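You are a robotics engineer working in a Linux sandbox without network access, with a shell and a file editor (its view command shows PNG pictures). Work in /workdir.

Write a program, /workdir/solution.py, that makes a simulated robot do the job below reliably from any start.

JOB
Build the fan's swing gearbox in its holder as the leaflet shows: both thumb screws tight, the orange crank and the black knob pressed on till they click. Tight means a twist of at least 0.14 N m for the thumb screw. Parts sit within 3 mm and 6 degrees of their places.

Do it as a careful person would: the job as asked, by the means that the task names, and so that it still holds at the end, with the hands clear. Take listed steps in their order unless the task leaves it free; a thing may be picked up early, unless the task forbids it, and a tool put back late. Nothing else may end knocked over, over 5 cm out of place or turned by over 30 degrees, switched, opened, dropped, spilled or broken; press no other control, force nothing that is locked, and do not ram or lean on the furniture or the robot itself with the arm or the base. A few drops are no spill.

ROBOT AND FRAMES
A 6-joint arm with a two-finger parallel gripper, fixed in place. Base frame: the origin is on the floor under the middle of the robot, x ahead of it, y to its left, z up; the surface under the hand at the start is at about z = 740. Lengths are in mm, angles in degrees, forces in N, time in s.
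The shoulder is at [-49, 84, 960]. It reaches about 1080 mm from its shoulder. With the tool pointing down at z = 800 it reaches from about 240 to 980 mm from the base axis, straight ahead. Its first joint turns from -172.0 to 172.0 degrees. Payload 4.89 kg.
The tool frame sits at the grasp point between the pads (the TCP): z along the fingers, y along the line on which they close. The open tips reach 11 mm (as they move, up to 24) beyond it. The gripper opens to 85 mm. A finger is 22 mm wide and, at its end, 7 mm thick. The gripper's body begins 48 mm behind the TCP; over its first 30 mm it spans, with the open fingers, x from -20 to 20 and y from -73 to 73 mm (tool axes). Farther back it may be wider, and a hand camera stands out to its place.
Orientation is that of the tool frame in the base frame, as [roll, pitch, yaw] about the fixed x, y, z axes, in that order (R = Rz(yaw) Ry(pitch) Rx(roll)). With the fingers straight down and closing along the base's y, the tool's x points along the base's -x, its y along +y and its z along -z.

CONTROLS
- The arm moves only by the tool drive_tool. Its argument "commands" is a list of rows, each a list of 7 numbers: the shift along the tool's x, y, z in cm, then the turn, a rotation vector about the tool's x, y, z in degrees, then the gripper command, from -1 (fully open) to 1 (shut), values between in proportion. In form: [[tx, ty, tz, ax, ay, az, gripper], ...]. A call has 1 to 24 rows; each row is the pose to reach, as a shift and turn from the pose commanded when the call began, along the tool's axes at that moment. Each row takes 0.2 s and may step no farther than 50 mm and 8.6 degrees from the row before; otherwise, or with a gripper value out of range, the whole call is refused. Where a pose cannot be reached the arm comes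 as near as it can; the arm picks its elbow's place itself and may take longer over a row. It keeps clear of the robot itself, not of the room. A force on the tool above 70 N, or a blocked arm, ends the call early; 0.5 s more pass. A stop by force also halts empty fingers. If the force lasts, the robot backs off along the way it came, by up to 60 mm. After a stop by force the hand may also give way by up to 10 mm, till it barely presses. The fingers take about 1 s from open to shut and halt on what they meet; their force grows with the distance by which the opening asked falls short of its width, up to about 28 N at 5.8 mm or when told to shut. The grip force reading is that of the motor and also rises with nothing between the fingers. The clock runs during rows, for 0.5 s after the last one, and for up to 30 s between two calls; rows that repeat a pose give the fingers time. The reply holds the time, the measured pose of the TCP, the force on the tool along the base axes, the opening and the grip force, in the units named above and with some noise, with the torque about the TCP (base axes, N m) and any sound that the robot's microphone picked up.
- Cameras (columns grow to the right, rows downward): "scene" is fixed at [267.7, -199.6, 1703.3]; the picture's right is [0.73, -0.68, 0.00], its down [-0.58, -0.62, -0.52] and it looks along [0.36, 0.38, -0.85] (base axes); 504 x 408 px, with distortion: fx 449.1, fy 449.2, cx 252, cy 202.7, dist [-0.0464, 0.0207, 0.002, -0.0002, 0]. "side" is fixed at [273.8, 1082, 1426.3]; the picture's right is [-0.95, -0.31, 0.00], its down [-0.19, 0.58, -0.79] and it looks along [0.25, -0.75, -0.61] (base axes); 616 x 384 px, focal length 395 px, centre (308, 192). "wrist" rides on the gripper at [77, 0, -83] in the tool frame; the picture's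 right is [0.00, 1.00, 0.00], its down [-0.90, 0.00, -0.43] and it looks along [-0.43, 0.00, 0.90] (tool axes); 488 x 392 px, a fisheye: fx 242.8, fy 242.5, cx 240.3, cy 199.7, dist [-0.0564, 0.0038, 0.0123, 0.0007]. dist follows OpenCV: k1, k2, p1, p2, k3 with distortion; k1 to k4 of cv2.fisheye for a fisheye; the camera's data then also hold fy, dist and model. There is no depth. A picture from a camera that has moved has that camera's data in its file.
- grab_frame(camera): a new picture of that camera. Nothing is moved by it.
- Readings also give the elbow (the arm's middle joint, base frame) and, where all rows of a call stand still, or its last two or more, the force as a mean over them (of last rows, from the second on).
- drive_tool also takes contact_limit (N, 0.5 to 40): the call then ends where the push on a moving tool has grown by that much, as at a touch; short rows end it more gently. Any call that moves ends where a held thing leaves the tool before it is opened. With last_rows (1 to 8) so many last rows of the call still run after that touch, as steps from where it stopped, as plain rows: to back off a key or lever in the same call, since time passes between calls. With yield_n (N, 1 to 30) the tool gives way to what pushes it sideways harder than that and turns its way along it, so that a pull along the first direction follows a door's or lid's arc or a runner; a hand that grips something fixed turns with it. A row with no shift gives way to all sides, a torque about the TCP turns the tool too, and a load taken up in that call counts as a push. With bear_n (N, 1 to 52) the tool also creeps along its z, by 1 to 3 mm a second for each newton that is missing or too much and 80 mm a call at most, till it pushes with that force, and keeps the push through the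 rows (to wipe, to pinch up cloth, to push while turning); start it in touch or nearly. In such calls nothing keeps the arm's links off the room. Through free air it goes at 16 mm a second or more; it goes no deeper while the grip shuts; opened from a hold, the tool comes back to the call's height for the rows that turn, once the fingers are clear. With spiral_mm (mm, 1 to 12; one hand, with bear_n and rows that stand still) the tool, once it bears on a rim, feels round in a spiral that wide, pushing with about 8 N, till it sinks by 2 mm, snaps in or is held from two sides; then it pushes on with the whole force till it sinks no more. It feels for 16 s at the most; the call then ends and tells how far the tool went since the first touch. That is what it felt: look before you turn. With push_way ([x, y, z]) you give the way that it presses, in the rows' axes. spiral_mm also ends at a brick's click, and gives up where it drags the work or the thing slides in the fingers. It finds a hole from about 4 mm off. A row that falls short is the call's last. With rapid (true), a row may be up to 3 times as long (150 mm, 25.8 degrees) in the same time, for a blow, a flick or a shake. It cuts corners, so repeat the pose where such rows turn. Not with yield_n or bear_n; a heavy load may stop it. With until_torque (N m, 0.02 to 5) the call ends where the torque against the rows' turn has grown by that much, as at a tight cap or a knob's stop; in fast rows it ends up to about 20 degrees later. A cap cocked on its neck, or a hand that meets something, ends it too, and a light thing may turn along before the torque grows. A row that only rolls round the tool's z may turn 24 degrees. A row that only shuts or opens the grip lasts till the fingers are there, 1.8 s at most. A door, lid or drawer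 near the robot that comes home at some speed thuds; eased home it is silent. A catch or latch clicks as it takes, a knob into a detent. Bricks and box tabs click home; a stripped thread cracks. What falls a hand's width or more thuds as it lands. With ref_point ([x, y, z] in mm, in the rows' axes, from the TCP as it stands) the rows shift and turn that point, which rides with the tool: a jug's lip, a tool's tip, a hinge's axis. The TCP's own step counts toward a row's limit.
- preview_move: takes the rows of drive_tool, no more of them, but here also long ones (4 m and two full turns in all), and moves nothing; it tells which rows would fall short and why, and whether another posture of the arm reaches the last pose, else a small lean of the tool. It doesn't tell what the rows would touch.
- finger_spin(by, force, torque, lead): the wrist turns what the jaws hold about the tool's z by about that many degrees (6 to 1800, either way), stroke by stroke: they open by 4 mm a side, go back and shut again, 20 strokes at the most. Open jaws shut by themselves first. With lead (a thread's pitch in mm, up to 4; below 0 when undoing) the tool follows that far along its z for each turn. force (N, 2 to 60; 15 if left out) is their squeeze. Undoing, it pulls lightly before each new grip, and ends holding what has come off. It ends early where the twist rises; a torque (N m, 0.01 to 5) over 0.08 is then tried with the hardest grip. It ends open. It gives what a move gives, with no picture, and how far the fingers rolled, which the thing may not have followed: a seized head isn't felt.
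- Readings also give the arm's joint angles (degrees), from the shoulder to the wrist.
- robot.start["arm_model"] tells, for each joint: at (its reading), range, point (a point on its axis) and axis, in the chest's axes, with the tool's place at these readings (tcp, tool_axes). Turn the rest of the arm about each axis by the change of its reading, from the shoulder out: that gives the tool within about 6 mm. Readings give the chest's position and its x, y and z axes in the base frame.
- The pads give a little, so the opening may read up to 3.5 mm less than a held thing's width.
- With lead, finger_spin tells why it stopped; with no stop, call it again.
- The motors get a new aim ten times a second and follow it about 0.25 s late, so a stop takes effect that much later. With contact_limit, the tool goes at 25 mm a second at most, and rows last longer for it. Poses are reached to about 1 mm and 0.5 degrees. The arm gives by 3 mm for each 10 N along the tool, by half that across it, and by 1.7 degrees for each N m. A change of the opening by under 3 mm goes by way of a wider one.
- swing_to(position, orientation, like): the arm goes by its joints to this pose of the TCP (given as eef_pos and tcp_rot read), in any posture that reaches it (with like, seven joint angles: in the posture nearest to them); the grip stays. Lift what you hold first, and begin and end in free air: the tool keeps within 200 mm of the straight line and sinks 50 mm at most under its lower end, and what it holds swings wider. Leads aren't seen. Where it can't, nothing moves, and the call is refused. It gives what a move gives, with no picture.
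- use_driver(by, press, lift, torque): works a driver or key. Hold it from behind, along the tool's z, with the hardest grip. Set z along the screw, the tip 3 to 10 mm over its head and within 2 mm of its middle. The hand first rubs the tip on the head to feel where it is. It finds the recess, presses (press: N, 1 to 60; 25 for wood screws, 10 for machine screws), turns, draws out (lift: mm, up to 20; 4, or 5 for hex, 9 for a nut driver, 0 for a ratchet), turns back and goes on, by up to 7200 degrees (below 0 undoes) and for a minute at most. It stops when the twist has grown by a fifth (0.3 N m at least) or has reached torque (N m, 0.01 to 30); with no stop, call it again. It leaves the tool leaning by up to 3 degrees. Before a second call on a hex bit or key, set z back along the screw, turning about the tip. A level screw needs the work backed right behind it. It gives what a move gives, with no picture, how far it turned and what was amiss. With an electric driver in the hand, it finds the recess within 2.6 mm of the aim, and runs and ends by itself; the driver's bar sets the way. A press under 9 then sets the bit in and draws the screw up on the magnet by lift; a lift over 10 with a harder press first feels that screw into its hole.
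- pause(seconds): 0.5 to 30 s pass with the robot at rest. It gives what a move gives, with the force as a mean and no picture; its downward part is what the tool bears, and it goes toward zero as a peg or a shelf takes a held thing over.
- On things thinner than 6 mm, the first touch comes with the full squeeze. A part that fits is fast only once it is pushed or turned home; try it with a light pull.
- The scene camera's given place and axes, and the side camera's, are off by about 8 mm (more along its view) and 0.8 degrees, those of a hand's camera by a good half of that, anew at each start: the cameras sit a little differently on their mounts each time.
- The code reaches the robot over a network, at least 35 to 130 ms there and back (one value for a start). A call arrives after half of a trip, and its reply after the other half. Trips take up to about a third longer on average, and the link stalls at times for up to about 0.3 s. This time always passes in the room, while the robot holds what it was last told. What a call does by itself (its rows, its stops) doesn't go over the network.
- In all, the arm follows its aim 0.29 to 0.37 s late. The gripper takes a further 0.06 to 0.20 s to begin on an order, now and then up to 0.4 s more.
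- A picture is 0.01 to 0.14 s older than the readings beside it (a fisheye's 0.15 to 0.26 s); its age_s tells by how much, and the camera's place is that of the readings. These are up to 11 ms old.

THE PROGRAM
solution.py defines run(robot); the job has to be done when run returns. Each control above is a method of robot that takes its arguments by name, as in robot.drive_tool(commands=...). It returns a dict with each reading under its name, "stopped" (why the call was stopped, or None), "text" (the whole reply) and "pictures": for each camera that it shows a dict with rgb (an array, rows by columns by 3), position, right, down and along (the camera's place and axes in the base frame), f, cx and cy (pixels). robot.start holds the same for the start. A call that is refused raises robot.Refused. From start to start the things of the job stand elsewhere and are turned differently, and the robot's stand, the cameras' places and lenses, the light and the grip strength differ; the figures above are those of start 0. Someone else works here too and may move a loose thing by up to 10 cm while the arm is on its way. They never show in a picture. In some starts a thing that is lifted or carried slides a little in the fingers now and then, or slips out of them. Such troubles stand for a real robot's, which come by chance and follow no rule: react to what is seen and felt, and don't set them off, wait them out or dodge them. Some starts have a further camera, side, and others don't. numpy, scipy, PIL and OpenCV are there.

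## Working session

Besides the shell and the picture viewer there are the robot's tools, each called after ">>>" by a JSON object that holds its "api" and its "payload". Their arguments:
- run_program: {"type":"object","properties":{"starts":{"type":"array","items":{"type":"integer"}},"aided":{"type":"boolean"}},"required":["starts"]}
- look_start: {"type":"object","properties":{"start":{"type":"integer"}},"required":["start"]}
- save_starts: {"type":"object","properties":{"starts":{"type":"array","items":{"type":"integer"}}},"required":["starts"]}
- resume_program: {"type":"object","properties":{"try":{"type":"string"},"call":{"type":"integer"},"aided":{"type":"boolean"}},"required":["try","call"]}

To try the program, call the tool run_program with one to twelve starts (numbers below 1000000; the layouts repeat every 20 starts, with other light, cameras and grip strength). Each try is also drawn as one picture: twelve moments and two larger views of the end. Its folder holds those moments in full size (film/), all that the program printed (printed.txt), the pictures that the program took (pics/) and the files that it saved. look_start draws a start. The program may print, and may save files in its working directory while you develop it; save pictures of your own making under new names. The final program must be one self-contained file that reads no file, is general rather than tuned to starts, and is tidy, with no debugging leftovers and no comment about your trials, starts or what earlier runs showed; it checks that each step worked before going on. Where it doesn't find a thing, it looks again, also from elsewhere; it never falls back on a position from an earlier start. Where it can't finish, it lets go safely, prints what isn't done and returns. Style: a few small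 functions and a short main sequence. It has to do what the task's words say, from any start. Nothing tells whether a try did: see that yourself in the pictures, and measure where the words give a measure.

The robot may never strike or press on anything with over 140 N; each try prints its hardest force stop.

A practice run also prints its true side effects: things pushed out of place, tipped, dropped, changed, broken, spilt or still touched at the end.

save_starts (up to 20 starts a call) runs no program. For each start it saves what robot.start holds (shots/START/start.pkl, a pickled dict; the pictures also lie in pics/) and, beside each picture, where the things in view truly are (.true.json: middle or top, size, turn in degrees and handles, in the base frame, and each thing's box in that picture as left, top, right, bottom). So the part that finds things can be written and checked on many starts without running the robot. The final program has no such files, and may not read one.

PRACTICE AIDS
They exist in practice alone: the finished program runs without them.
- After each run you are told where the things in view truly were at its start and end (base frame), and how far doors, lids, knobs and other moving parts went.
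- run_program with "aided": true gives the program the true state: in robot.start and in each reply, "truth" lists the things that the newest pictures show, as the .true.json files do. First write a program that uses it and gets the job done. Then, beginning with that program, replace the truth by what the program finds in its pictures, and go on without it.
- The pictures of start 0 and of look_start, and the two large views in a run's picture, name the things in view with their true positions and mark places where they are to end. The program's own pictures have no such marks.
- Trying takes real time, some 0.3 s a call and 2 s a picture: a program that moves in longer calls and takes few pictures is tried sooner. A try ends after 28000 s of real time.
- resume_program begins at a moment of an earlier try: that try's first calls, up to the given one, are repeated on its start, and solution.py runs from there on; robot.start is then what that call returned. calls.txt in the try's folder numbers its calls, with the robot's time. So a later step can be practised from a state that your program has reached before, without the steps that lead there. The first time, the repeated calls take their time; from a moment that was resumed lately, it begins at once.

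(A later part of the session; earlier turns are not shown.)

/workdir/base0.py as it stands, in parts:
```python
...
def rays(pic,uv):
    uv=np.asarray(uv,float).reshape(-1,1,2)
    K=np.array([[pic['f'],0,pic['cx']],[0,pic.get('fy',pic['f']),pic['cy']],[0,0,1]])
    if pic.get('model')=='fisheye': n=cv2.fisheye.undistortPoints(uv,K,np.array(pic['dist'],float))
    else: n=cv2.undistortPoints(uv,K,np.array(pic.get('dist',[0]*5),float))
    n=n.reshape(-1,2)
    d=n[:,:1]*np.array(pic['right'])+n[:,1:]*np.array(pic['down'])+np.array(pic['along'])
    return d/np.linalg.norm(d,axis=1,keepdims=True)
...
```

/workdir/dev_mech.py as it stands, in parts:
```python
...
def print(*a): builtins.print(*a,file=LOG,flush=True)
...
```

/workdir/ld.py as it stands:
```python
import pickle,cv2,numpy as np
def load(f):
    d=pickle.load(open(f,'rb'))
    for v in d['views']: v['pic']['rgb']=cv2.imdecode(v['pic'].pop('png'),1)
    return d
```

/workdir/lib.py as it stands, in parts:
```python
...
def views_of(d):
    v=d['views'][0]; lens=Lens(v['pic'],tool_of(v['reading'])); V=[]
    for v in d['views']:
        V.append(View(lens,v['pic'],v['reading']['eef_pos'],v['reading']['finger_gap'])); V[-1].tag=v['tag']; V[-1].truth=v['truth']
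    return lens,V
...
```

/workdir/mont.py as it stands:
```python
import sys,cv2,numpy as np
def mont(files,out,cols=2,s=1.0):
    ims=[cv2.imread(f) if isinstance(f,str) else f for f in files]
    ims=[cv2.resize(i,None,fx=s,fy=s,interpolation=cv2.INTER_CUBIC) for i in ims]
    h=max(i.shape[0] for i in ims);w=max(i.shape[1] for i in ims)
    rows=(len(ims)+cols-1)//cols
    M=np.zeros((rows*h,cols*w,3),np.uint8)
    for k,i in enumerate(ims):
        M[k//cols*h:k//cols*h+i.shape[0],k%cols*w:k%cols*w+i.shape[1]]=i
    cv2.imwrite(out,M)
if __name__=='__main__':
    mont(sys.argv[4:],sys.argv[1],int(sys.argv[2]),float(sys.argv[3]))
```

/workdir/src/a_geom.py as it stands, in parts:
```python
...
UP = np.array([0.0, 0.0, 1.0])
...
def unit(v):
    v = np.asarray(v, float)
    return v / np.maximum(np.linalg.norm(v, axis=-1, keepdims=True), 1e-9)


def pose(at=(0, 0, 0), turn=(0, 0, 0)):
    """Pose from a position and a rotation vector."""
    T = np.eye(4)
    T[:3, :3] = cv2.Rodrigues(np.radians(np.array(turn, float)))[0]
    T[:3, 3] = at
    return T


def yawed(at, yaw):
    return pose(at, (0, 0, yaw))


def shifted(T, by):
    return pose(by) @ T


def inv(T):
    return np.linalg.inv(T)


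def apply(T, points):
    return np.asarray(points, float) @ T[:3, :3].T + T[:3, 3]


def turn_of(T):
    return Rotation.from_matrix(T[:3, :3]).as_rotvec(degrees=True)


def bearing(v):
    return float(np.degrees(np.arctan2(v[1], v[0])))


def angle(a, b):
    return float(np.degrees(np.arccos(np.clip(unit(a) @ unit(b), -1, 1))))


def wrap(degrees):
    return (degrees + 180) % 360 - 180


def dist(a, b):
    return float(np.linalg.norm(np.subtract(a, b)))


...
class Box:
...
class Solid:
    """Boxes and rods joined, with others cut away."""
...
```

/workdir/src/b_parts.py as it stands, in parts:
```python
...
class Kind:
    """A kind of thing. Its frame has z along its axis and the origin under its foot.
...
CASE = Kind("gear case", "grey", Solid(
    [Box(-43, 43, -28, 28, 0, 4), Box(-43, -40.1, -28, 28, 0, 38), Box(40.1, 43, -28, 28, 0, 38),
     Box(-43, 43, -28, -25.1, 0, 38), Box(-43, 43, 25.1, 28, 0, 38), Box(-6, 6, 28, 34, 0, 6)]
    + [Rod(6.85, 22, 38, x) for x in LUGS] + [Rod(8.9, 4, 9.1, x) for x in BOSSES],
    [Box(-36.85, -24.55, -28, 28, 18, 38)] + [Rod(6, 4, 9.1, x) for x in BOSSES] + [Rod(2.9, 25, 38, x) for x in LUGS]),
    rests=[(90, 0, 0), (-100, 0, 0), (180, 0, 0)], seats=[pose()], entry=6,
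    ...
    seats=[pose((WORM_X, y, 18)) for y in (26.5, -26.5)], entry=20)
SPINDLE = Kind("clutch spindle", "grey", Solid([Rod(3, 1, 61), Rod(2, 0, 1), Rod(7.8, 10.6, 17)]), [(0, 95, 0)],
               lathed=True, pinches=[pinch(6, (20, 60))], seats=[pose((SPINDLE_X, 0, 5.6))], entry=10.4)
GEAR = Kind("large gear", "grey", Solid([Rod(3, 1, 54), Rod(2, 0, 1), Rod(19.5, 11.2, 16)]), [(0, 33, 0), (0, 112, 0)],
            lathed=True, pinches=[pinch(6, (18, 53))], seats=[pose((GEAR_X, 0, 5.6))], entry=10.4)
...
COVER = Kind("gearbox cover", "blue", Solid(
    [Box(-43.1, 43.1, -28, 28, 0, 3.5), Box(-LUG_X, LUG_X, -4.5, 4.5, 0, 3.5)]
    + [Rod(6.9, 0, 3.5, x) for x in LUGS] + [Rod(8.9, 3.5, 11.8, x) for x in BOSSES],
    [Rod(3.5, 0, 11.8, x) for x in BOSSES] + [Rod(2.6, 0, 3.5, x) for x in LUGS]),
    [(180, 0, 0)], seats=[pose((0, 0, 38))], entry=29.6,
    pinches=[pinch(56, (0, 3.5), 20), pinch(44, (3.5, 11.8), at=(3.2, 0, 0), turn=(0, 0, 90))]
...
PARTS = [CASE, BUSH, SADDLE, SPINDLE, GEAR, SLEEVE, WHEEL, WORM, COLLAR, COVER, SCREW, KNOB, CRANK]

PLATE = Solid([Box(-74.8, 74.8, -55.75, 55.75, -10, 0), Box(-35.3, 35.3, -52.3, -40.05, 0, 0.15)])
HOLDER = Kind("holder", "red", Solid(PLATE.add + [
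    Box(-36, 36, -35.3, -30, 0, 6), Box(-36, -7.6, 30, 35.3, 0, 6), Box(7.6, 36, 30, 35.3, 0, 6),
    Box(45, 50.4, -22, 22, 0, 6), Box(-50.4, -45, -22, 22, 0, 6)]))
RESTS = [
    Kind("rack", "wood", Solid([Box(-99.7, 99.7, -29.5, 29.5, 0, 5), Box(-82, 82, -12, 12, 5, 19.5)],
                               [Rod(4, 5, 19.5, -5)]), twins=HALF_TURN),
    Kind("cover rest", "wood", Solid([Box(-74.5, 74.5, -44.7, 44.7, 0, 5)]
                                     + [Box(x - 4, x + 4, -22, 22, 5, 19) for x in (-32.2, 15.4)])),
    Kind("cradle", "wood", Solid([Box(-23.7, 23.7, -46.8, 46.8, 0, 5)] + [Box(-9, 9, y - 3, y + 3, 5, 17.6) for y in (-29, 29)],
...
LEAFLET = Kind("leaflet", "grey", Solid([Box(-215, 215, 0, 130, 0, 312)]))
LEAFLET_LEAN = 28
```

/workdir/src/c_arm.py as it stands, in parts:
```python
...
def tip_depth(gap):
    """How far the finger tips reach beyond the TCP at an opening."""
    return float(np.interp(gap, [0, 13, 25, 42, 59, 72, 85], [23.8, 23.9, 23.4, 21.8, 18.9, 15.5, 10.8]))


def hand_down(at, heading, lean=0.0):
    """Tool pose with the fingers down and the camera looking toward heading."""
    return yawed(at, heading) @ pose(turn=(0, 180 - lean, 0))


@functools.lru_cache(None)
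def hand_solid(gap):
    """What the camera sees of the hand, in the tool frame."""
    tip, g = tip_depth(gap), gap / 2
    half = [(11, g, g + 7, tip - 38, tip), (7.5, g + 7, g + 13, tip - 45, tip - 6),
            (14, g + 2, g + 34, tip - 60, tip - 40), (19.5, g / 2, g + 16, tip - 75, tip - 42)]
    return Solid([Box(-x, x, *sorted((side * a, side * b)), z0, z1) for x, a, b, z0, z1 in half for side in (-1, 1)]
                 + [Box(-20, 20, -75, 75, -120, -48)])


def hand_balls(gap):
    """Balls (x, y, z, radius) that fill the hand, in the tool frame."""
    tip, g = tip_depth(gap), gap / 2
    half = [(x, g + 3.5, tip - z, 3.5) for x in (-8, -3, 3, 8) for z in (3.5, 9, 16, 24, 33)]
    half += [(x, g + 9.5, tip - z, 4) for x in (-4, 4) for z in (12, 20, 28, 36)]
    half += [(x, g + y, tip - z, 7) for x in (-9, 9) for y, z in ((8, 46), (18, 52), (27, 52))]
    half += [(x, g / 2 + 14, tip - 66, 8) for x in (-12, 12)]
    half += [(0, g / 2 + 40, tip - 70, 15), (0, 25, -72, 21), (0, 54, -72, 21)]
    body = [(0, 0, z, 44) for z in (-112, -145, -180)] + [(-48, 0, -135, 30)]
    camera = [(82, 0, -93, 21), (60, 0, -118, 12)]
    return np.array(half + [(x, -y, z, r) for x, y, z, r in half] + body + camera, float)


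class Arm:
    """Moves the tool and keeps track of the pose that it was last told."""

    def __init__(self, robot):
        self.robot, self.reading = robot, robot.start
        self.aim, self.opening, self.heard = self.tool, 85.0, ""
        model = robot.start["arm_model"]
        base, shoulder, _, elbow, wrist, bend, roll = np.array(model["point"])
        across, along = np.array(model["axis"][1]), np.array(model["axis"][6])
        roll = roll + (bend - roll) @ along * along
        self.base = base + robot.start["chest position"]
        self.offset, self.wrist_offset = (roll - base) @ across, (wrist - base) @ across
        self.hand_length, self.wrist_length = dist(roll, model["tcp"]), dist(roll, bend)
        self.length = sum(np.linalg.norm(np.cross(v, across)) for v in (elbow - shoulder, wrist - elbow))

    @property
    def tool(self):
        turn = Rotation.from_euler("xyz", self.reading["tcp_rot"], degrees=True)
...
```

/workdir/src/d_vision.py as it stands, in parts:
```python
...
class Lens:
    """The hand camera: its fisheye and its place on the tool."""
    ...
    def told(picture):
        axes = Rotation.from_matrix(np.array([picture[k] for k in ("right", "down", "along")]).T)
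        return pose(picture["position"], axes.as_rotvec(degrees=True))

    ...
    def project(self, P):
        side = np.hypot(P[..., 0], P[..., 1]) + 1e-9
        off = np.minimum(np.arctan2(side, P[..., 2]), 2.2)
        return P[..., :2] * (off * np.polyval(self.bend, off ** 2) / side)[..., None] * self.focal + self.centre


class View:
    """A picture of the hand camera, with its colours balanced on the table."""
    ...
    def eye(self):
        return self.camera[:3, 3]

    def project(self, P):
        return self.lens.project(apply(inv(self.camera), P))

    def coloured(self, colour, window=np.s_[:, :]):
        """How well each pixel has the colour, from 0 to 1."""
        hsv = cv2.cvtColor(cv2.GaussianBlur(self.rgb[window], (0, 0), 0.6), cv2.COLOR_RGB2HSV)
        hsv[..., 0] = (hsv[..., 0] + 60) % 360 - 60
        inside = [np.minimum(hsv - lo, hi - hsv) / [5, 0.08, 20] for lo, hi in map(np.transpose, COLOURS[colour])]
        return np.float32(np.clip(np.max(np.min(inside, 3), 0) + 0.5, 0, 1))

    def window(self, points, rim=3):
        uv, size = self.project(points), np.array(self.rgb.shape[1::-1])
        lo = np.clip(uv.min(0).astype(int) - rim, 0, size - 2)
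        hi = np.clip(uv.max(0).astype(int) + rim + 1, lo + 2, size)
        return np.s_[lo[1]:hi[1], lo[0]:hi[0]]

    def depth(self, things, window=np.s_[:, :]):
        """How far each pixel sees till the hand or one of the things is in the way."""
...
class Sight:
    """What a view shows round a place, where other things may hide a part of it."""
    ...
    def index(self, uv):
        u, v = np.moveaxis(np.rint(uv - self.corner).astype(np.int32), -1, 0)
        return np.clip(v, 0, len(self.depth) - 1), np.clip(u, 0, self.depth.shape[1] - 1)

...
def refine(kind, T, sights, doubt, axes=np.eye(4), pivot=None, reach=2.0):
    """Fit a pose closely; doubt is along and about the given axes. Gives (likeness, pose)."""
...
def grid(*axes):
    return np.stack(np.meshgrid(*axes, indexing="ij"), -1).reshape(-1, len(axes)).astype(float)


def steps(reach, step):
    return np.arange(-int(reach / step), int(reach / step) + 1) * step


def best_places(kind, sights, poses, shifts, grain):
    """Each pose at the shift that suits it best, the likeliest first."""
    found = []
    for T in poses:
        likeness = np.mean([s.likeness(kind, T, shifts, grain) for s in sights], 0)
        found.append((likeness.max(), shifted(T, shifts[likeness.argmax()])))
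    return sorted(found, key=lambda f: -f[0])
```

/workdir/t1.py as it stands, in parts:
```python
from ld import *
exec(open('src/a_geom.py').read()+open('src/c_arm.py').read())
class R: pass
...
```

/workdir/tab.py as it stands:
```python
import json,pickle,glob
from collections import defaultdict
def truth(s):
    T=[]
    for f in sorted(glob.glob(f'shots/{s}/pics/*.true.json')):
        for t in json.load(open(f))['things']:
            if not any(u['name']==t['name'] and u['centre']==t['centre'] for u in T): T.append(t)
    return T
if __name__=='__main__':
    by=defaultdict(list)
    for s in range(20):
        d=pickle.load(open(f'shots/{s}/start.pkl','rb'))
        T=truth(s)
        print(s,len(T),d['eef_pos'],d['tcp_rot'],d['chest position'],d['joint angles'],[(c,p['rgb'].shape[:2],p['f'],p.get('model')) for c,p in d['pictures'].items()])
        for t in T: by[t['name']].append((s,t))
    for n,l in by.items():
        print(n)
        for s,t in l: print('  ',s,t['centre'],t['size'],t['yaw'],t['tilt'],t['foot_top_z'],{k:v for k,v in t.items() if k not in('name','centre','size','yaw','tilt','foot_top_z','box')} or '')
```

```bash
cd /workdir && python3 tab.py 2>/dev/null | head -20 | cut -c1-150; cat runs/013_start0/printed.txt | head -60; cat dev_arm.py | head -50
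```

```text
0 16 [294.7, 522.2, 980.3] [180.0, 0.0, -179.9] [-0.1, -0.1, 960.1] [52.2, 12.9, 0.0, 99.9, 112.8, 90.0, 52.2] [('scene', (408, 504), 449.1, 'radial')
1 16 [233.2, 547.5, 1002.1] [180.0, 0.0, 180.0] [-0.0, 0.1, 960.0] [58.9, 12.1, 0.0, 97.5, 109.6, 90.0, 58.9] [('scene', (408, 504), 359.6, 'radial'),
2 14 [-46.0, 560.7, 1042.1] [-180.0, 0.0, 180.0] [0.2, 0.0, 960.1] [87.1, 10.0, 0.0, 93.9, 104.0, 90.0, 87.1] [('scene', (408, 504), 516.3, 'radial'),
3 16 [475.8, 423.3, 980.2] [180.0, 0.0, 180.0] [-0.0, -0.0, 959.9] [32.4, 15.7, 0.0, 96.3, 112.0, 90.0, 32.4] [('scene', (408, 504), 437.3, 'radial'),
4 16 [122.5, 422.0, 1071.4] [-180.0, 0.0, 180.0] [-0.1, 0.1, 960.1] [63.3, -11.1, 0.0, 110.4, 99.3, 90.0, 63.3] [('scene', (408, 504), 424.5, 'radial'
5 16 [43.6, 441.4, 992.5] [180.0, 0.0, 180.0] [-0.1, -0.0, 959.8] [74.5, -5.6, 0.0, 117.9, 112.3, 90.0, 74.4] [('scene', (408, 504), 444.1, 'radial'),
6 16 [348.8, 265.5, 1047.6] [-180.0, -0.1, -179.9] [0.1, 0.0, 960.2] [22.6, -15.7, 0.0, 117.4, 101.7, 90.0, 22.5] [('scene', (408, 504), 385.4, 'radia
7 16 [605.9, 195.6, 1050.8] [-180.0, 0.0, 180.0] [-0.1, 0.1, 960.2] [6.3, 11.0, 0.0, 91.3, 102.4, 90.0, 6.3] [('scene', (408, 504), 457.1, 'radial'), 
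8 16 [258.3, 360.6, 1029.3] [180.0, 0.1, -179.9] [-0.0, -0.0, 959.9] [42.2, -12.1, 0.0, 117.5, 105.5, 90.0, 42.1] [('scene', (408, 504), 498.6, 'radia
9 14 [311.5, 310.9, 1074.3] [180.0, 0.0, -180.0] [-0.0, -0.1, 960.2] [31.5, -15.2, 0.0, 113.1, 97.9, 90.0, 31.5] [('scene', (408, 504), 375.7, 'radial
10 16 [0.7, 436.6, 1030.2] [-180.0, 0.0, -180.0] [0.2, -0.1, 960.0] [80.0, -7.7, 0.0, 113.8, 106.1, 90.0, 80.0] [('scene', (408, 504), 444.9, 'radial'
11 16 [560.7, -8.3, 1084.9] [180.0, 0.0, 180.0] [0.0, -0.1, 960.0] [-16.5, -0.7, 0.0, 99.2, 98.5, 90.0, -16.5] [('scene', (408, 504), 415.6, 'radial')
12 16 [410.0, 406.3, 1075.1] [-180.0, 0.0, 180.0] [0.2, 0.0, 960.0] [34.8, 4.4, 0.0, 95.4, 99.8, 90.0, 34.8] [('scene', (408, 504), 359.2, 'radial'), 
13 16 [342.8, 441.2, 983.6] [180.0, 0.0, -179.9] [0.0, 0.0, 960.2] [42.5, 6.4, 0.0, 107.2, 113.6, 90.0, 42.4] [('scene', (408, 504), 419.3, 'radial'),
14 15 [173.4, 560.7, 1042.9] [180.0, 0.0, -180.0] [0.0, -0.0, 960.1] [65.0, 10.2, 0.0, 93.6, 103.8, 90.0, 65.0] [('scene', (408, 504), 395.8, 'radial'
15 16 [557.8, 55.5, 1046.0] [180.0, 0.0, -180.0] [0.0, -0.1, 960.0] [-9.2, 0.4, 0.0, 103.9, 104.3, 90.0, -9.2] [('scene', (408, 504), 504.7, 'radial')
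16 16 [198.2, 538.9, 1029.7] [180.0, 0.0, -180.0] [-0.1, -0.1, 960.0] [61.7, 8.6, 0.0, 97.5, 106.0, 90.0, 61.7] [('scene', (408, 504), 488.4, 'radial'
17 16 [389.8, 193.3, 1075.2] [-180.0, 0.1, -180.0] [-0.0, -0.0, 960.0] [9.9, -18.0, 0.0, 114.9, 97.0, 90.0, 9.8] [('scene', (408, 504), 414.9, 'radial
18 16 [572.9, -58.6, 1084.3] [-180.0, 0.0, 180.0] [-0.2, 0.1, 960.1] [-21.6, 1.4, 0.0, 97.1, 98.6, 90.0, -21.6] [('scene', (408, 504), 470.6, 'radial'
19 14 [288.1, 510.1, 1038.2] [-180.0, 0.0, -179.9] [-0.1, -0.1, 960.0] [52.0, 8.6, 0.0, 96.2, 104.8, 90.0, 52.0] [('scene', (408, 504), 316.8, 'radial
   truth(H) [52.1 -0.7 44. ] tool [-0.3  0.7 28.7] 160.0 0
0.06 160.0 158.0 [-0.03, 0.01, -0.1] [-0.7, -0.9, -0.1] 1.3000000000000114 False 22.1 None
0.08 158.0 158.0 [-0.02, -0.04, -0.11] [-0.1, -0.4, 0.4] 0.09999999999999432 False 22.1 None
0.1 158.0 156.0 [0.0, -0.04, -0.11] [0.0, -0.8, 0.1] 1.5999999999999943 False 21.8 None
0.12 156.0 154.0 [0.01, -0.03, -0.11] [0.1, -0.7, -0.4] 1.6999999999999886 False 21.7 None
0.14 154.0 150.0 [-0.02, 0.0, -0.12] [0.3, -0.4, 0.2] 1.5999999999999943 False 21.9 None
0.15 150.0 146.0 [-0.05, -0.02, -0.07] [0.5, 0.0, -0.6] 1.6999999999999886 False 21.8 None
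0.16 146.0 142.0 [-0.05, -0.04, -0.16] [1.0, -0.6, -0.3] 1.5999999999999943 False 21.0 None
0.18 142.0 140.0 [-0.01, -0.01, -0.13] [-0.4, -0.4, 0.0] 2.5999999999999943 False 21.2 None
0.2 141.0 138.0 [-0.01, -0.06, -0.14] [1.7, -1.5, 0.0] 4.300000000000011 False 21.4 None
0.15 135.0 522.7 1.0 2 the twist at the wrist rose to the torque asked for None
0.2 128.0 536.4 0.0 2 the twist at the wrist rose to the torque asked for None
0.3 123.0 550.1 7.0 2 the twist at the wrist rose to the torque asked for None
0.5 119.0 560.7 200.0 2 None None

import pickle
def run(robot):
    arm=Arm(robot); rng=np.random.default_rng(0); log=[]
    def track(goal,way,cut): arm.aim=arm.tool if cut else goal
    arm.track=track
    def go(tag,G,**k):
        A=arm.aim; arm.move(G,**k); log.append((tag,A,G,arm.tool,arm.reading['time_s'],arm.reading['stopped']))
    for k in range(14):
        p=[rng.uniform(450,700),rng.uniform(0,400),900]
        G=hand_down(p,rng.uniform(-90,120)); go('far',G)
        go('rest',G)
        G=shifted(G,(0,0,-30)); go('down30',G,rest=2)
        for j in range(3):
            d=rng.normal(0,1,2); G=shifted(G,(*d,0)); go('nudge',G,rest=1)
        G=shifted(G,(0,0,-8)); go('down8',G,step=1.5,contact_limit=3)
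        for j in range(3):
            G=shifted(G,(0,0,-2)); go('down2',G)
    pickle.dump(log,open('log.pkl','wb'))
    for gap in(6,25):
      arm.opening=gap
      for lean,roll in((0,0),(15,0),(30,0),(-45,0),(-60,0),(0,15),(0,30),(0,45)):
        G=hand_down((0,0,0),10,lean)@pose(turn=(roll,0,0))@pose((0,0,-23.5))
        low=11*np.sin(np.radians(abs(lean)))+(gap/2+9)*np.sin(np.radians(roll))
        go('t',shifted(G,(560,-130,860))); go('t',shifted(G,(560,-130,746+low)))
        go('t',shifted(G,(560,-130,730+low)),step=1,contact_limit=2.5)
        print(gap,arm.gap,lean,roll,'tip centre z',apply(arm.tool,(0,0,23.5)).round(2)[2],bool(arm.reading['stopped']))
        go('t',shifted(G,(560,-130,860)))
```

```bash
cd /workdir && cp -r src src_old && python3 - <<'E'
import re
s=open('src/c_arm.py').read()
i=s.index('def hand_balls'); 
s=s[:i]+'''@functools.lru_cache(None)
def hand_balls(gap):
    """Balls (x, y, z, radius) that fill the hand, in the tool frame."""
    tip, g = tip_depth(gap), gap / 2
    half = [(x, g + y, tip - 1, 1) for x in (-10, -5, 0, 5, 10) for y in (1, 5.5)]
    half += [(x, g + 3.5, tip - z, 3.5) for x in (-8, 0, 8) for z in (6, 12, 19, 26, 33)]
    half += [(x, g + 9, tip - z, 4) for x in (-4, 4) for z in (9, 18, 27, 36)]
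    half += [(x, g + y, tip - z, 7) for x in (-9, 9) for y, z in ((8, 46), (18, 52), (27, 52))]
    half += [(x, g / 2 + 14, tip - 66, 8) for x in (-12, 12)]
    half += [(0, g / 2 + 40, tip - 70, 15), (0, 25, -72, 21), (0, 54, -72, 21)]
    body = [(0, 0, z, 44) for z in (-112, -145, -180)] + [(-48, 0, -135, 30)]
    camera = [(82, 0, -93, 21), (60, 0, -118, 12)]
    return np.array(half + [(x, -y, z, r) for x, y, z, r in half] + body + camera, float)


class Arm:
    """Moves the tool and keeps track of the pose that it was last told."""

    def __init__(self, robot):
        self.robot, self.reading = robot, robot.start
        self.aim, self.opening, self.heard = self.tool, 85.0, ""
        model = robot.start["arm_model"]
        base, shoulder, _, elbow, wrist, bend, roll = np.array(model["point"])
        across, along = np.array(model["axis"][1]), np.array(model["axis"][6])
        roll = roll + (bend - roll) @ along * along
        self.base = base + robot.start["chest position"]
        self.offset, self.wrist_offset = (roll - base) @ across, (wrist - base) @ across
        self.hand_length, self.wrist_length = dist(roll, model["tcp"]), dist(roll, bend)
        self.length = sum(np.linalg.norm(np.cross(v, across)) for v in (elbow - shoulder, wrist - elbow))

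    @property
    def tool(self):
        turn = Rotation.from_euler("xyz", self.reading["tcp_rot"], degrees=True)
        return pose(self.reading["eef_pos"], turn.as_rotvec(degrees=True))

    @property
    def gap(self):
        return self.reading["finger_gap"]

    def postures(self, poses):
        """For each tool pose: the reach to spare, the last joint's angle, and balls that fill the wrist."""
        x, y, z, tcp = np.asarray(poses)[:, :3].transpose(2, 0, 1)
        roll = tcp - self.hand_length * z - self.base
        radius = np.hypot(roll[:, 0], roll[:, 1])
        first = np.arctan2(roll[:, 1], roll[:, 0]) - np.arcsin(np.minimum(self.offset / radius, 1))
        across = np.c_[-np.sin(first), np.cos(first), 0 * first]
        out = unit(np.cross(z, across))
        bend = roll - self.wrist_length * out
        stretch = bend - self.offset * across
        spin = np.degrees(np.arctan2((y * out).sum(1), -(x * out).sum(1)))
        spare = np.min([self.length - 8 - np.linalg.norm(stretch, axis=1), radius - self.offset - 100,
                        2 * (169 - abs(spin)), 300 * (0.9 - abs((z * across).sum(1)))], 0)
        wrist = stretch + self.wrist_offset * across
        balls = np.stack([roll + 30 * z, roll - 20 * z, bend, wrist, wrist - 90 * unit(stretch)], 1) + self.base
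        return spare, spin, np.pad(balls, [(0, 0), (0, 0), (0, 1)], constant_values=58)

    def within_reach(self, T):
        """The pose, drawn in toward the shoulder as far as needed."""
        inward = unit((self.base - T[:3, 3]) * [1, 1, 0])
        poses = [shifted(T, inward * way) for way in range(0, 400, 10)]
        return poses[np.argmax(self.postures(poses)[0] > 15)]

    def call(self, name, **arguments):
        self.reading = getattr(self.robot, name)(**arguments)
        self.heard += str(self.reading.get("heard", ""))
        return self.reading["stopped"]

    def drive(self, path, **options):
        """Go through tool poses, one a row. False if the arm was stopped on the way."""
        for first in range(0, len(path), 24):
            start, poses = self.aim, path[first:first + 24]
            rows = [[*map(float, S[:3, 3] / 10), *map(float, turn_of(S)), 1 - self.opening / 42.5] for S in inv(start) @ poses]
            stopped = self.call("drive_tool", commands=rows, **options)
            self.aim = poses[-1]
            miss = inv(self.aim) @ self.tool
            if stopped or "bear_n" in options or np.linalg.norm(np.r_[miss[:3, 3], 3 * turn_of(miss)]) > 8:
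                self.aim = self.tool
                return False
        share = np.interp(dist(start[:3, 3], self.aim[:3, 3]), [0, 2], [0, 0.25])
        self.aim = self.aim @ pose(share * miss[:3, 3], share * turn_of(miss))
        return True

    def line(self, start, goal, step=40.0, turn=7.5):
        """Poses on a straight way, turning the way round that the last joint allows."""
        def split(T):
            tilt = unit(np.cross(-UP, T[:3, 2])) * angle(-UP, T[:3, 2])
            outward, spin = bearing(T[:3, 3] - self.base), self.postures([T])[1][0]
            heading = wrap(bearing(-(pose(turn=-tilt) @ T)[:3, 0]) - outward)
            return np.r_[T[:3, 3], tilt, outward - spin + wrap(heading + spin)]

        a, b = split(start), split(goal)
        n = int(max(dist(a[:3], b[:3]) / step, (dist(a[3:6], b[3:6]) + abs(a[6] - b[6])) / turn)) + 1
        return [pose(q[:3], q[3:6]) @ hand_down((0, 0, 0), q[6]) for q in np.linspace(a, b, n + 1)[1:]]

    def move(self, goal, step=40.0, rest=0, **options):
        return self.drive(self.line(self.aim, goal, step) + [goal] * rest, **options)

    def rise(self, height, step=15.0, **options):
        return self.move(shifted(self.aim, height * UP), step, **options)

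    def fingers(self, opening):
        self.opening = float(np.clip(opening, 0, 85))
        self.drive([self.aim] * 2)
'''
open('src/c_arm.py','w').write(s)
s=open('src/b_parts.py').read()
s=s.replace("[(0, 95, 0)]","[(0, 96, 0)]").replace("(0, 112, 0)","(0, 113, 0)")
s=s.replace('''PLATE = Solid([Box(-74.8, 74.8, -55.75, 55.75, -10, 0), Box(-35.3, 35.3, -52.3, -40.05, 0, 0.15)])''','''LABEL = Kind("label", "grey", Solid([Box(-35.3, 35.3, -52.3, -40.05, 0, 0.15)]))
PLATE = Solid([Box(-74.8, 74.8, -55.75, 55.75, -10, 0)] + LABEL.solid.add)''')
open('src/b_parts.py','w').write(s)
E
cat > src/e_bench.py <<'E'


# ---------------------------------------------------------------- what is where

SURE, LIKELY, GONE = 0.62, 0.42, 0.3  # levels of likeness


class Thing:
    def __init__(self, kind, T):
        self.kind, self.pose, self.seat = kind, T, None

    @property
    def middle(self):
        return apply(self.pose, self.kind.solid.middle)


def tidy(kind, T):
    """The same placement, told as upright as can be; a lathed part's y is level."""
    T = max(T @ kind.twins, key=lambda T: round(T[2, 2], 3))
    return T @ yawed((0, 0, 0), bearing(-T[2])) if kind.lathed else T


def at_rest(kind, T, level):
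    """The nearest pose in which the part lies on a surface at that level."""
    T = tidy(kind, T)
    up, middle = max((T[:3, :3] @ rest[2, :3] for rest in kind.rests), key=lambda v: v[2]), apply(T, kind.solid.middle)
    T = pose(middle, unit(np.cross(up, UP)) * angle(up, UP)) @ pose(-middle) @ T
    return shifted(T, (level - apply(T, kind.solid.points)[:, 2].min()) * UP)


class Bench:
    """The table and the things on it, as far as the pictures have shown them."""

    def __init__(self):
        self.table, self.things = 740.0, []

    def add(self, kind, T):
        self.things.append(Thing(kind, T))
        return self.things[-1]

    def loose(self, kind):
        return [t for t in self.things if t.kind is kind and t.seat is None]

    def distance(self, points, skip=(), within=100.0):
        """How far the points are from the nearest thing; the table doesn't count."""
        d = np.full(points.shape[:-1], within)
        for thing in self.things:
            near = np.linalg.norm(points - thing.middle, axis=-1) < thing.kind.solid.radius + d
            if near.any() and thing not in skip:
                d[near] = np.minimum(d[near], thing.kind.solid.distance(apply(inv(thing.pose), points[near])))
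        return d

    def sights(self, views, centre, radius, skip=None, most=3):
        """The nearest views in which the hand doesn't hide the place."""
        def shows(view):
            return np.median(view.depth([], view.window([centre], 8))) > dist(centre, view.eye)

        near = itertools.islice(filter(shows, sorted(views, key=lambda v: dist(v.eye, centre))), most)
        return [Sight(view, centre, radius, [t for t in self.things if t is not skip]) for view in near]

    def spots(self, kind, views):
        """Unexplained patches of the kind's colour and about its size: places, each with the way to the eye."""
        known = [t for t in self.things if t.kind.colour == kind.colour or t.kind not in (HOLDER, CASE, COVER, *RESTS)]
        found, size = [], np.sort(kind.solid.hi - kind.solid.lo)
        for view in views:
            patches, count = ndimage.label(view.patches(kind.colour) & (ndimage.minimum_filter(view.depth(known), 5) > 5e3))
            for label in 1 + np.flatnonzero(np.bincount(patches.ravel())[1:] > 12):
                ways = view.lens.rays[patches == label] @ view.camera[:3, :3].T
                slant = ways.mean(0) / min(ways[:, 2].mean(), -0.1)
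                place = view.eye + slant * (self.table + 10 - view.eye[2])
                far = dist(place, view.eye)
                if 0.25 * size[0] * size[1] < len(ways) * (far / view.lens.focal[0]) ** 2 < 3 * size[1] * size[2]:
                    found.append((far, place, slant))
        spots = []
        for far, place, slant in sorted(found, key=lambda f: f[0]):
            if all(dist(place, p) > 5 + 15 * np.hypot(*slant[:2]) for p, _ in spots) and np.hypot(*slant[:2]) < 1.6:
                spots.append((place, slant))
        return spots

    def match(self, kind, views, place, slant, rests):
        """The best way for the kind to lie at a spot, as (likeness, pose)."""
        radius = kind.solid.radius
        grain, sights = max(1.5, radius / 14), self.sights(views, place, 1.5 * radius + 25)
        poses = [at_rest(kind, yawed((0, 0, 0), yaw) @ rest, self.table) for rest in rests
                 for yaw in ([0] if kind.lathed and abs(rest[2, 2]) > 0.99 else np.arange(0, 360, 100 * grain / radius))]
        middles = [apply(T, kind.solid.middle) for T in poses]
        poses = [shifted(T, place + slant * (m[2] - place[2]) - m) for T, m in zip(poses, middles)]
        aside = steps(0.4 * radius + 2, grain)
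        shifts = grid(aside, aside, np.arange(0, 21 if kind in PARTS else 1, max(3, 2 * grain))) @ [[1, 0, 0], [0, 1, 0], slant]
        rough = best_places(kind, sights, poses, shifts, grain)[:4] if sights else []
        fits = [self.fit(kind, T, sights, 1.5 * grain) for likeness, T in rough if likeness > GONE]
        return max(fits, key=lambda f: f[0], default=(0, None))

    def fit(self, kind, T, sights, reach):
        """Fit a pose closely, flat on the table unless it is clearly otherwise. Gives (likeness, pose)."""
        flat = refine(kind, at_rest(kind, T, self.table), sights, [4, 4, 1e-3, 1e-3, 1e-3, 15], reach=reach)
        if kind not in PARTS:
            return flat
        free = refine(kind, T, sights, [4, 4, 2, 4, 4, 15], reach=2 * reach)
        others = [t for t in self.things if t.kind in PARTS and t.seat is None]
        propped = self.distance(apply(free[1], kind.solid.points), others).min() < 3
        blocked = self.distance(apply(flat[1], kind.solid.points), others).min() < -1.5
        return max([flat, free], key=lambda f: f[0] + (f is flat) * (-0.1 if blocked else 0.04 if propped else 0.15))

    def discover(self, kind, views, rests, least=LIKELY):
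        """Add the likeliest thing of the kind that the views show and that is not yet known."""
        likeness, T = max((self.match(kind, views, *spot, rests) for spot in self.spots(kind, views)),
                          key=lambda f: f[0], default=(0, None))
        return self.add(kind, T) if likeness > least else None

    def discover_leaflet(self, holder, views):
        """The leaflet stands behind the holder, where its footprint hides the table from every view."""
        xs, ys = steps(800, 4), steps(600, 4)
        ground = apply(holder, grid(xs, ys, [PLATE.lo[2]]))
        bare = np.max([view.shows_table(ground) for view in views], 0).reshape(len(xs), len(ys))
        half = LEAFLET.solid.hi[0]
        outside, inside = [np.vstack([grid(steps(half, 20), [-rim], [0]), grid([-half - rim, half + rim], [15, 35, 55], [0])])
                           for rim in (6, -6)]
        places, found = grid(steps(400, 4), 280 + steps(180, 4), [0]), []
        for yaw in steps(20, 1):
            cells = [(places[:, None] + apply(yawed((800, 600, 0), yaw), rim)).T[:2] / 4 for rim in (outside, inside)]
            contrast = np.subtract(*[ndimage.map_coordinates(bare, c, order=1).mean(0) for c in cells])
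            found.append((contrast.max(), holder @ yawed(places[contrast.argmax()], yaw)))
        contrast, T = max(found, key=lambda f: f[0])
        return self.add(LEAFLET, T @ pose(PLATE.lo[2] * UP, (-LEAFLET_LEAN, 0, 0))) if contrast > GONE else None
E
python3 - <<'E'
s=open('/workdir/src/d_vision.py').read()
s=s.replace('''    def window(self, points, rim=3):''','''    @functools.lru_cache(200)
    def patches(self, colour):
        """The pixels of a colour that lie over the table."""
        table, over = ndimage.binary_erosion(self.coloured("table") > 0.5, iterations=4), np.zeros(self.rgb.shape[:2])
        if table.any():
            cv2.fillConvexPoly(over, cv2.convexHull(np.int32(np.argwhere(table)[:, ::-1])), 1)
        return ndimage.binary_closing(over * self.coloured(colour) > 0.5)

    def shows_table(self, points):
        """How well the bare table is seen at each of the points."""
        bare = self.coloured("table") * (self.depth([]) > 5e3)
        return ndimage.map_coordinates(bare, self.project(points).T[::-1], order=1)

    def window(self, points, rim=3):''')
open('/workdir/src/d_vision.py','w').write(s)
E
cat > dev_survey.py <<'E'

import pickle
def run(robot):
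    arm=Arm(robot); out=[]; T=[]
    lens=Lens(robot.start['pictures']['wrist'],arm.tool); bench=Bench()
    def look(G,tag):
        ok=arm.move(arm.within_reach(G),rest=2)
        if not ok: print('stopped',tag,arm.reading['text'][:200])
        r=robot.grab_frame(camera='wrist'); pic=dict(r['pictures']['wrist']); v=View(lens,pic,arm.tool[:3,3],arm.gap); pic['png']=cv2.imencode('.png',pic.pop('rgb'))[1]
        out.append(dict(tag=tag,pic=pic,reading={k:v for k,v in arm.reading.items() if k not in('pictures','truth')},truth=r['truth']))
        for t in r['truth']:
            if not any(u['name']==t['name'] and dist(u['centre'],t['centre'])<3 for u in T): T.append(t)
        return v
    az0=bearing(arm.tool[:3,3]-arm.base); V=[]
    for a in(0,30,-30,60,-60):
        V.append(look(hand_down(apply(yawed(arm.base*[1,1,0],az0+a),(560,0,1040)),az0+a),'high'))
        h=bench.discover(HOLDER,V,HOLDER.rests)
        if h: break
    else:
        pickle.dump(dict(views=out,truth=T),open('data.pkl','wb')); print('no holder'); return
    c=h.pose[:3,3]; az=bearing(c-arm.base)
    V.append(look(hand_down([*c[:2],1040],az),'over'))
    sg=bench.sights(V,c,120,h); l,H=bench.fit(HOLDER,h.pose,sg[:1],8)
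    sc=[sg[0].likeness(LABEL,X,grid(steps(6,2),steps(6,2),[0]),2).max() for X in(H,H@yawed((0,0,0),180))]
    if sc[1]>sc[0]: H=H@yawed((0,0,0),180)
    head=bearing(H[:3,1]); c=H[:3,3]
    for x in(-150,150): V.append(look(hand_down(apply(H,(x,60,290)),head,15),'leaf'))
    print(len(V),l,sc,c.round(),head)
    for a,lean in [(0,0),(-80,0),(-140,0),(-80,25),(0,25),(80,25),(80,0),(130,0)]:
        G=hand_down(c,az+a,lean)@pose((-40,0,-85)); G[2,3]=max(G[2,3],838); look(G,'cal')
    for x,y in [(-110,-90),(110,-90),(300,-90),(300,130),(110,130),(-110,130),(-330,130),(-330,-90)]:
        look(hand_down(apply(H,(x,y,160)),head),'survey')
    pickle.dump(dict(views=out,truth=T,H=H),open('data.pkl','wb'))
E
cat > t11.py <<'E'
from lib import *
for s in (0,1,2,5):
    d=load(f'runs/006_start{s}/data.pkl'); lens,V=views_of(d); b=Bench(); t=time.time()
    print([(p,b.match(HOLDER,V[:1],p,sl,HOLDER.rests)[0]) for p,sl in b.spots(HOLDER,V[:1])])
    h=b.discover(HOLDER,V[:1],HOLDER.rests); print(h and (h.pose[:3,3],turn_of(h.pose)),d['H'][:3,3],time.time()-t); t=time.time()
    l=b.discover_leaflet(d['H'],V[:9]); L=inv(d['H'])@l.pose; print(L[:3,3],bearing(L[:3,0]),time.time()-t)
E
python3 t11.py
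```

```text
[(array([608.94, 240.9 , 750.  ]), 0.7276930208352046), (array([807.59, 176.34, 750.  ]), 0.34303092339939556), (array([835.64, 283.56, 750.  ]), 0), (array([852.35, 230.93, 750.  ]), 0.3639335806025503), (array([851.12, 348.32, 750.  ]), 0)]
(array([609.07, 243.2 , 750.  ]), array([ -0.  ,   0.  , -89.99])) [609.9 250.2 750. ] 6.663379192352295
[-108.  184.  -10.] -4.0 2.777453660964966
[(array([254.99, 666.92, 750.  ]), 0.6779273678479445)]
(array([252.93, 673.3 , 750.  ]), array([ -0.  ,   0.  , -44.68])) [254.58 678.99 750.  ] 1.5195894241333008
[ 28. 216. -10.] 6.000000000000001 2.670607566833496
[(array([323.98, 600.25, 750.  ]), 0.7063158931734776), (array([488.5 , 799.23, 750.  ]), 0.2604130400774264), (array([527.62, 776.58, 750.  ]), 0.366117201826593), (array([452.05, 853.13, 750.  ]), 0.25719099897350506)]
(array([322.8 , 604.19, 750.  ]), array([ -0.  ,  -0.  , -45.13])) [325.58 607.99 750.  ] 5.143723011016846
[-92. 200. -10.] 0.9999999999999974 2.53291916847229
[(array([354.65, 641.73, 750.  ]), 0.7122127877313322), (array([583.51, 830.97, 750.  ]), 0.3696049001461337)]
(array([354.54, 646.59, 750.  ]), array([ -0.  ,   0.  , -44.94])) [360.58 642.99 750.  ] 2.8659348487854004
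[ 12. 224. -10.] 1.9999999999999956 2.6661863327026367
```

```bash
cd /workdir && cat src/[a-z]_*.py dev_survey.py > solution.py
```

```text
(no output)
```

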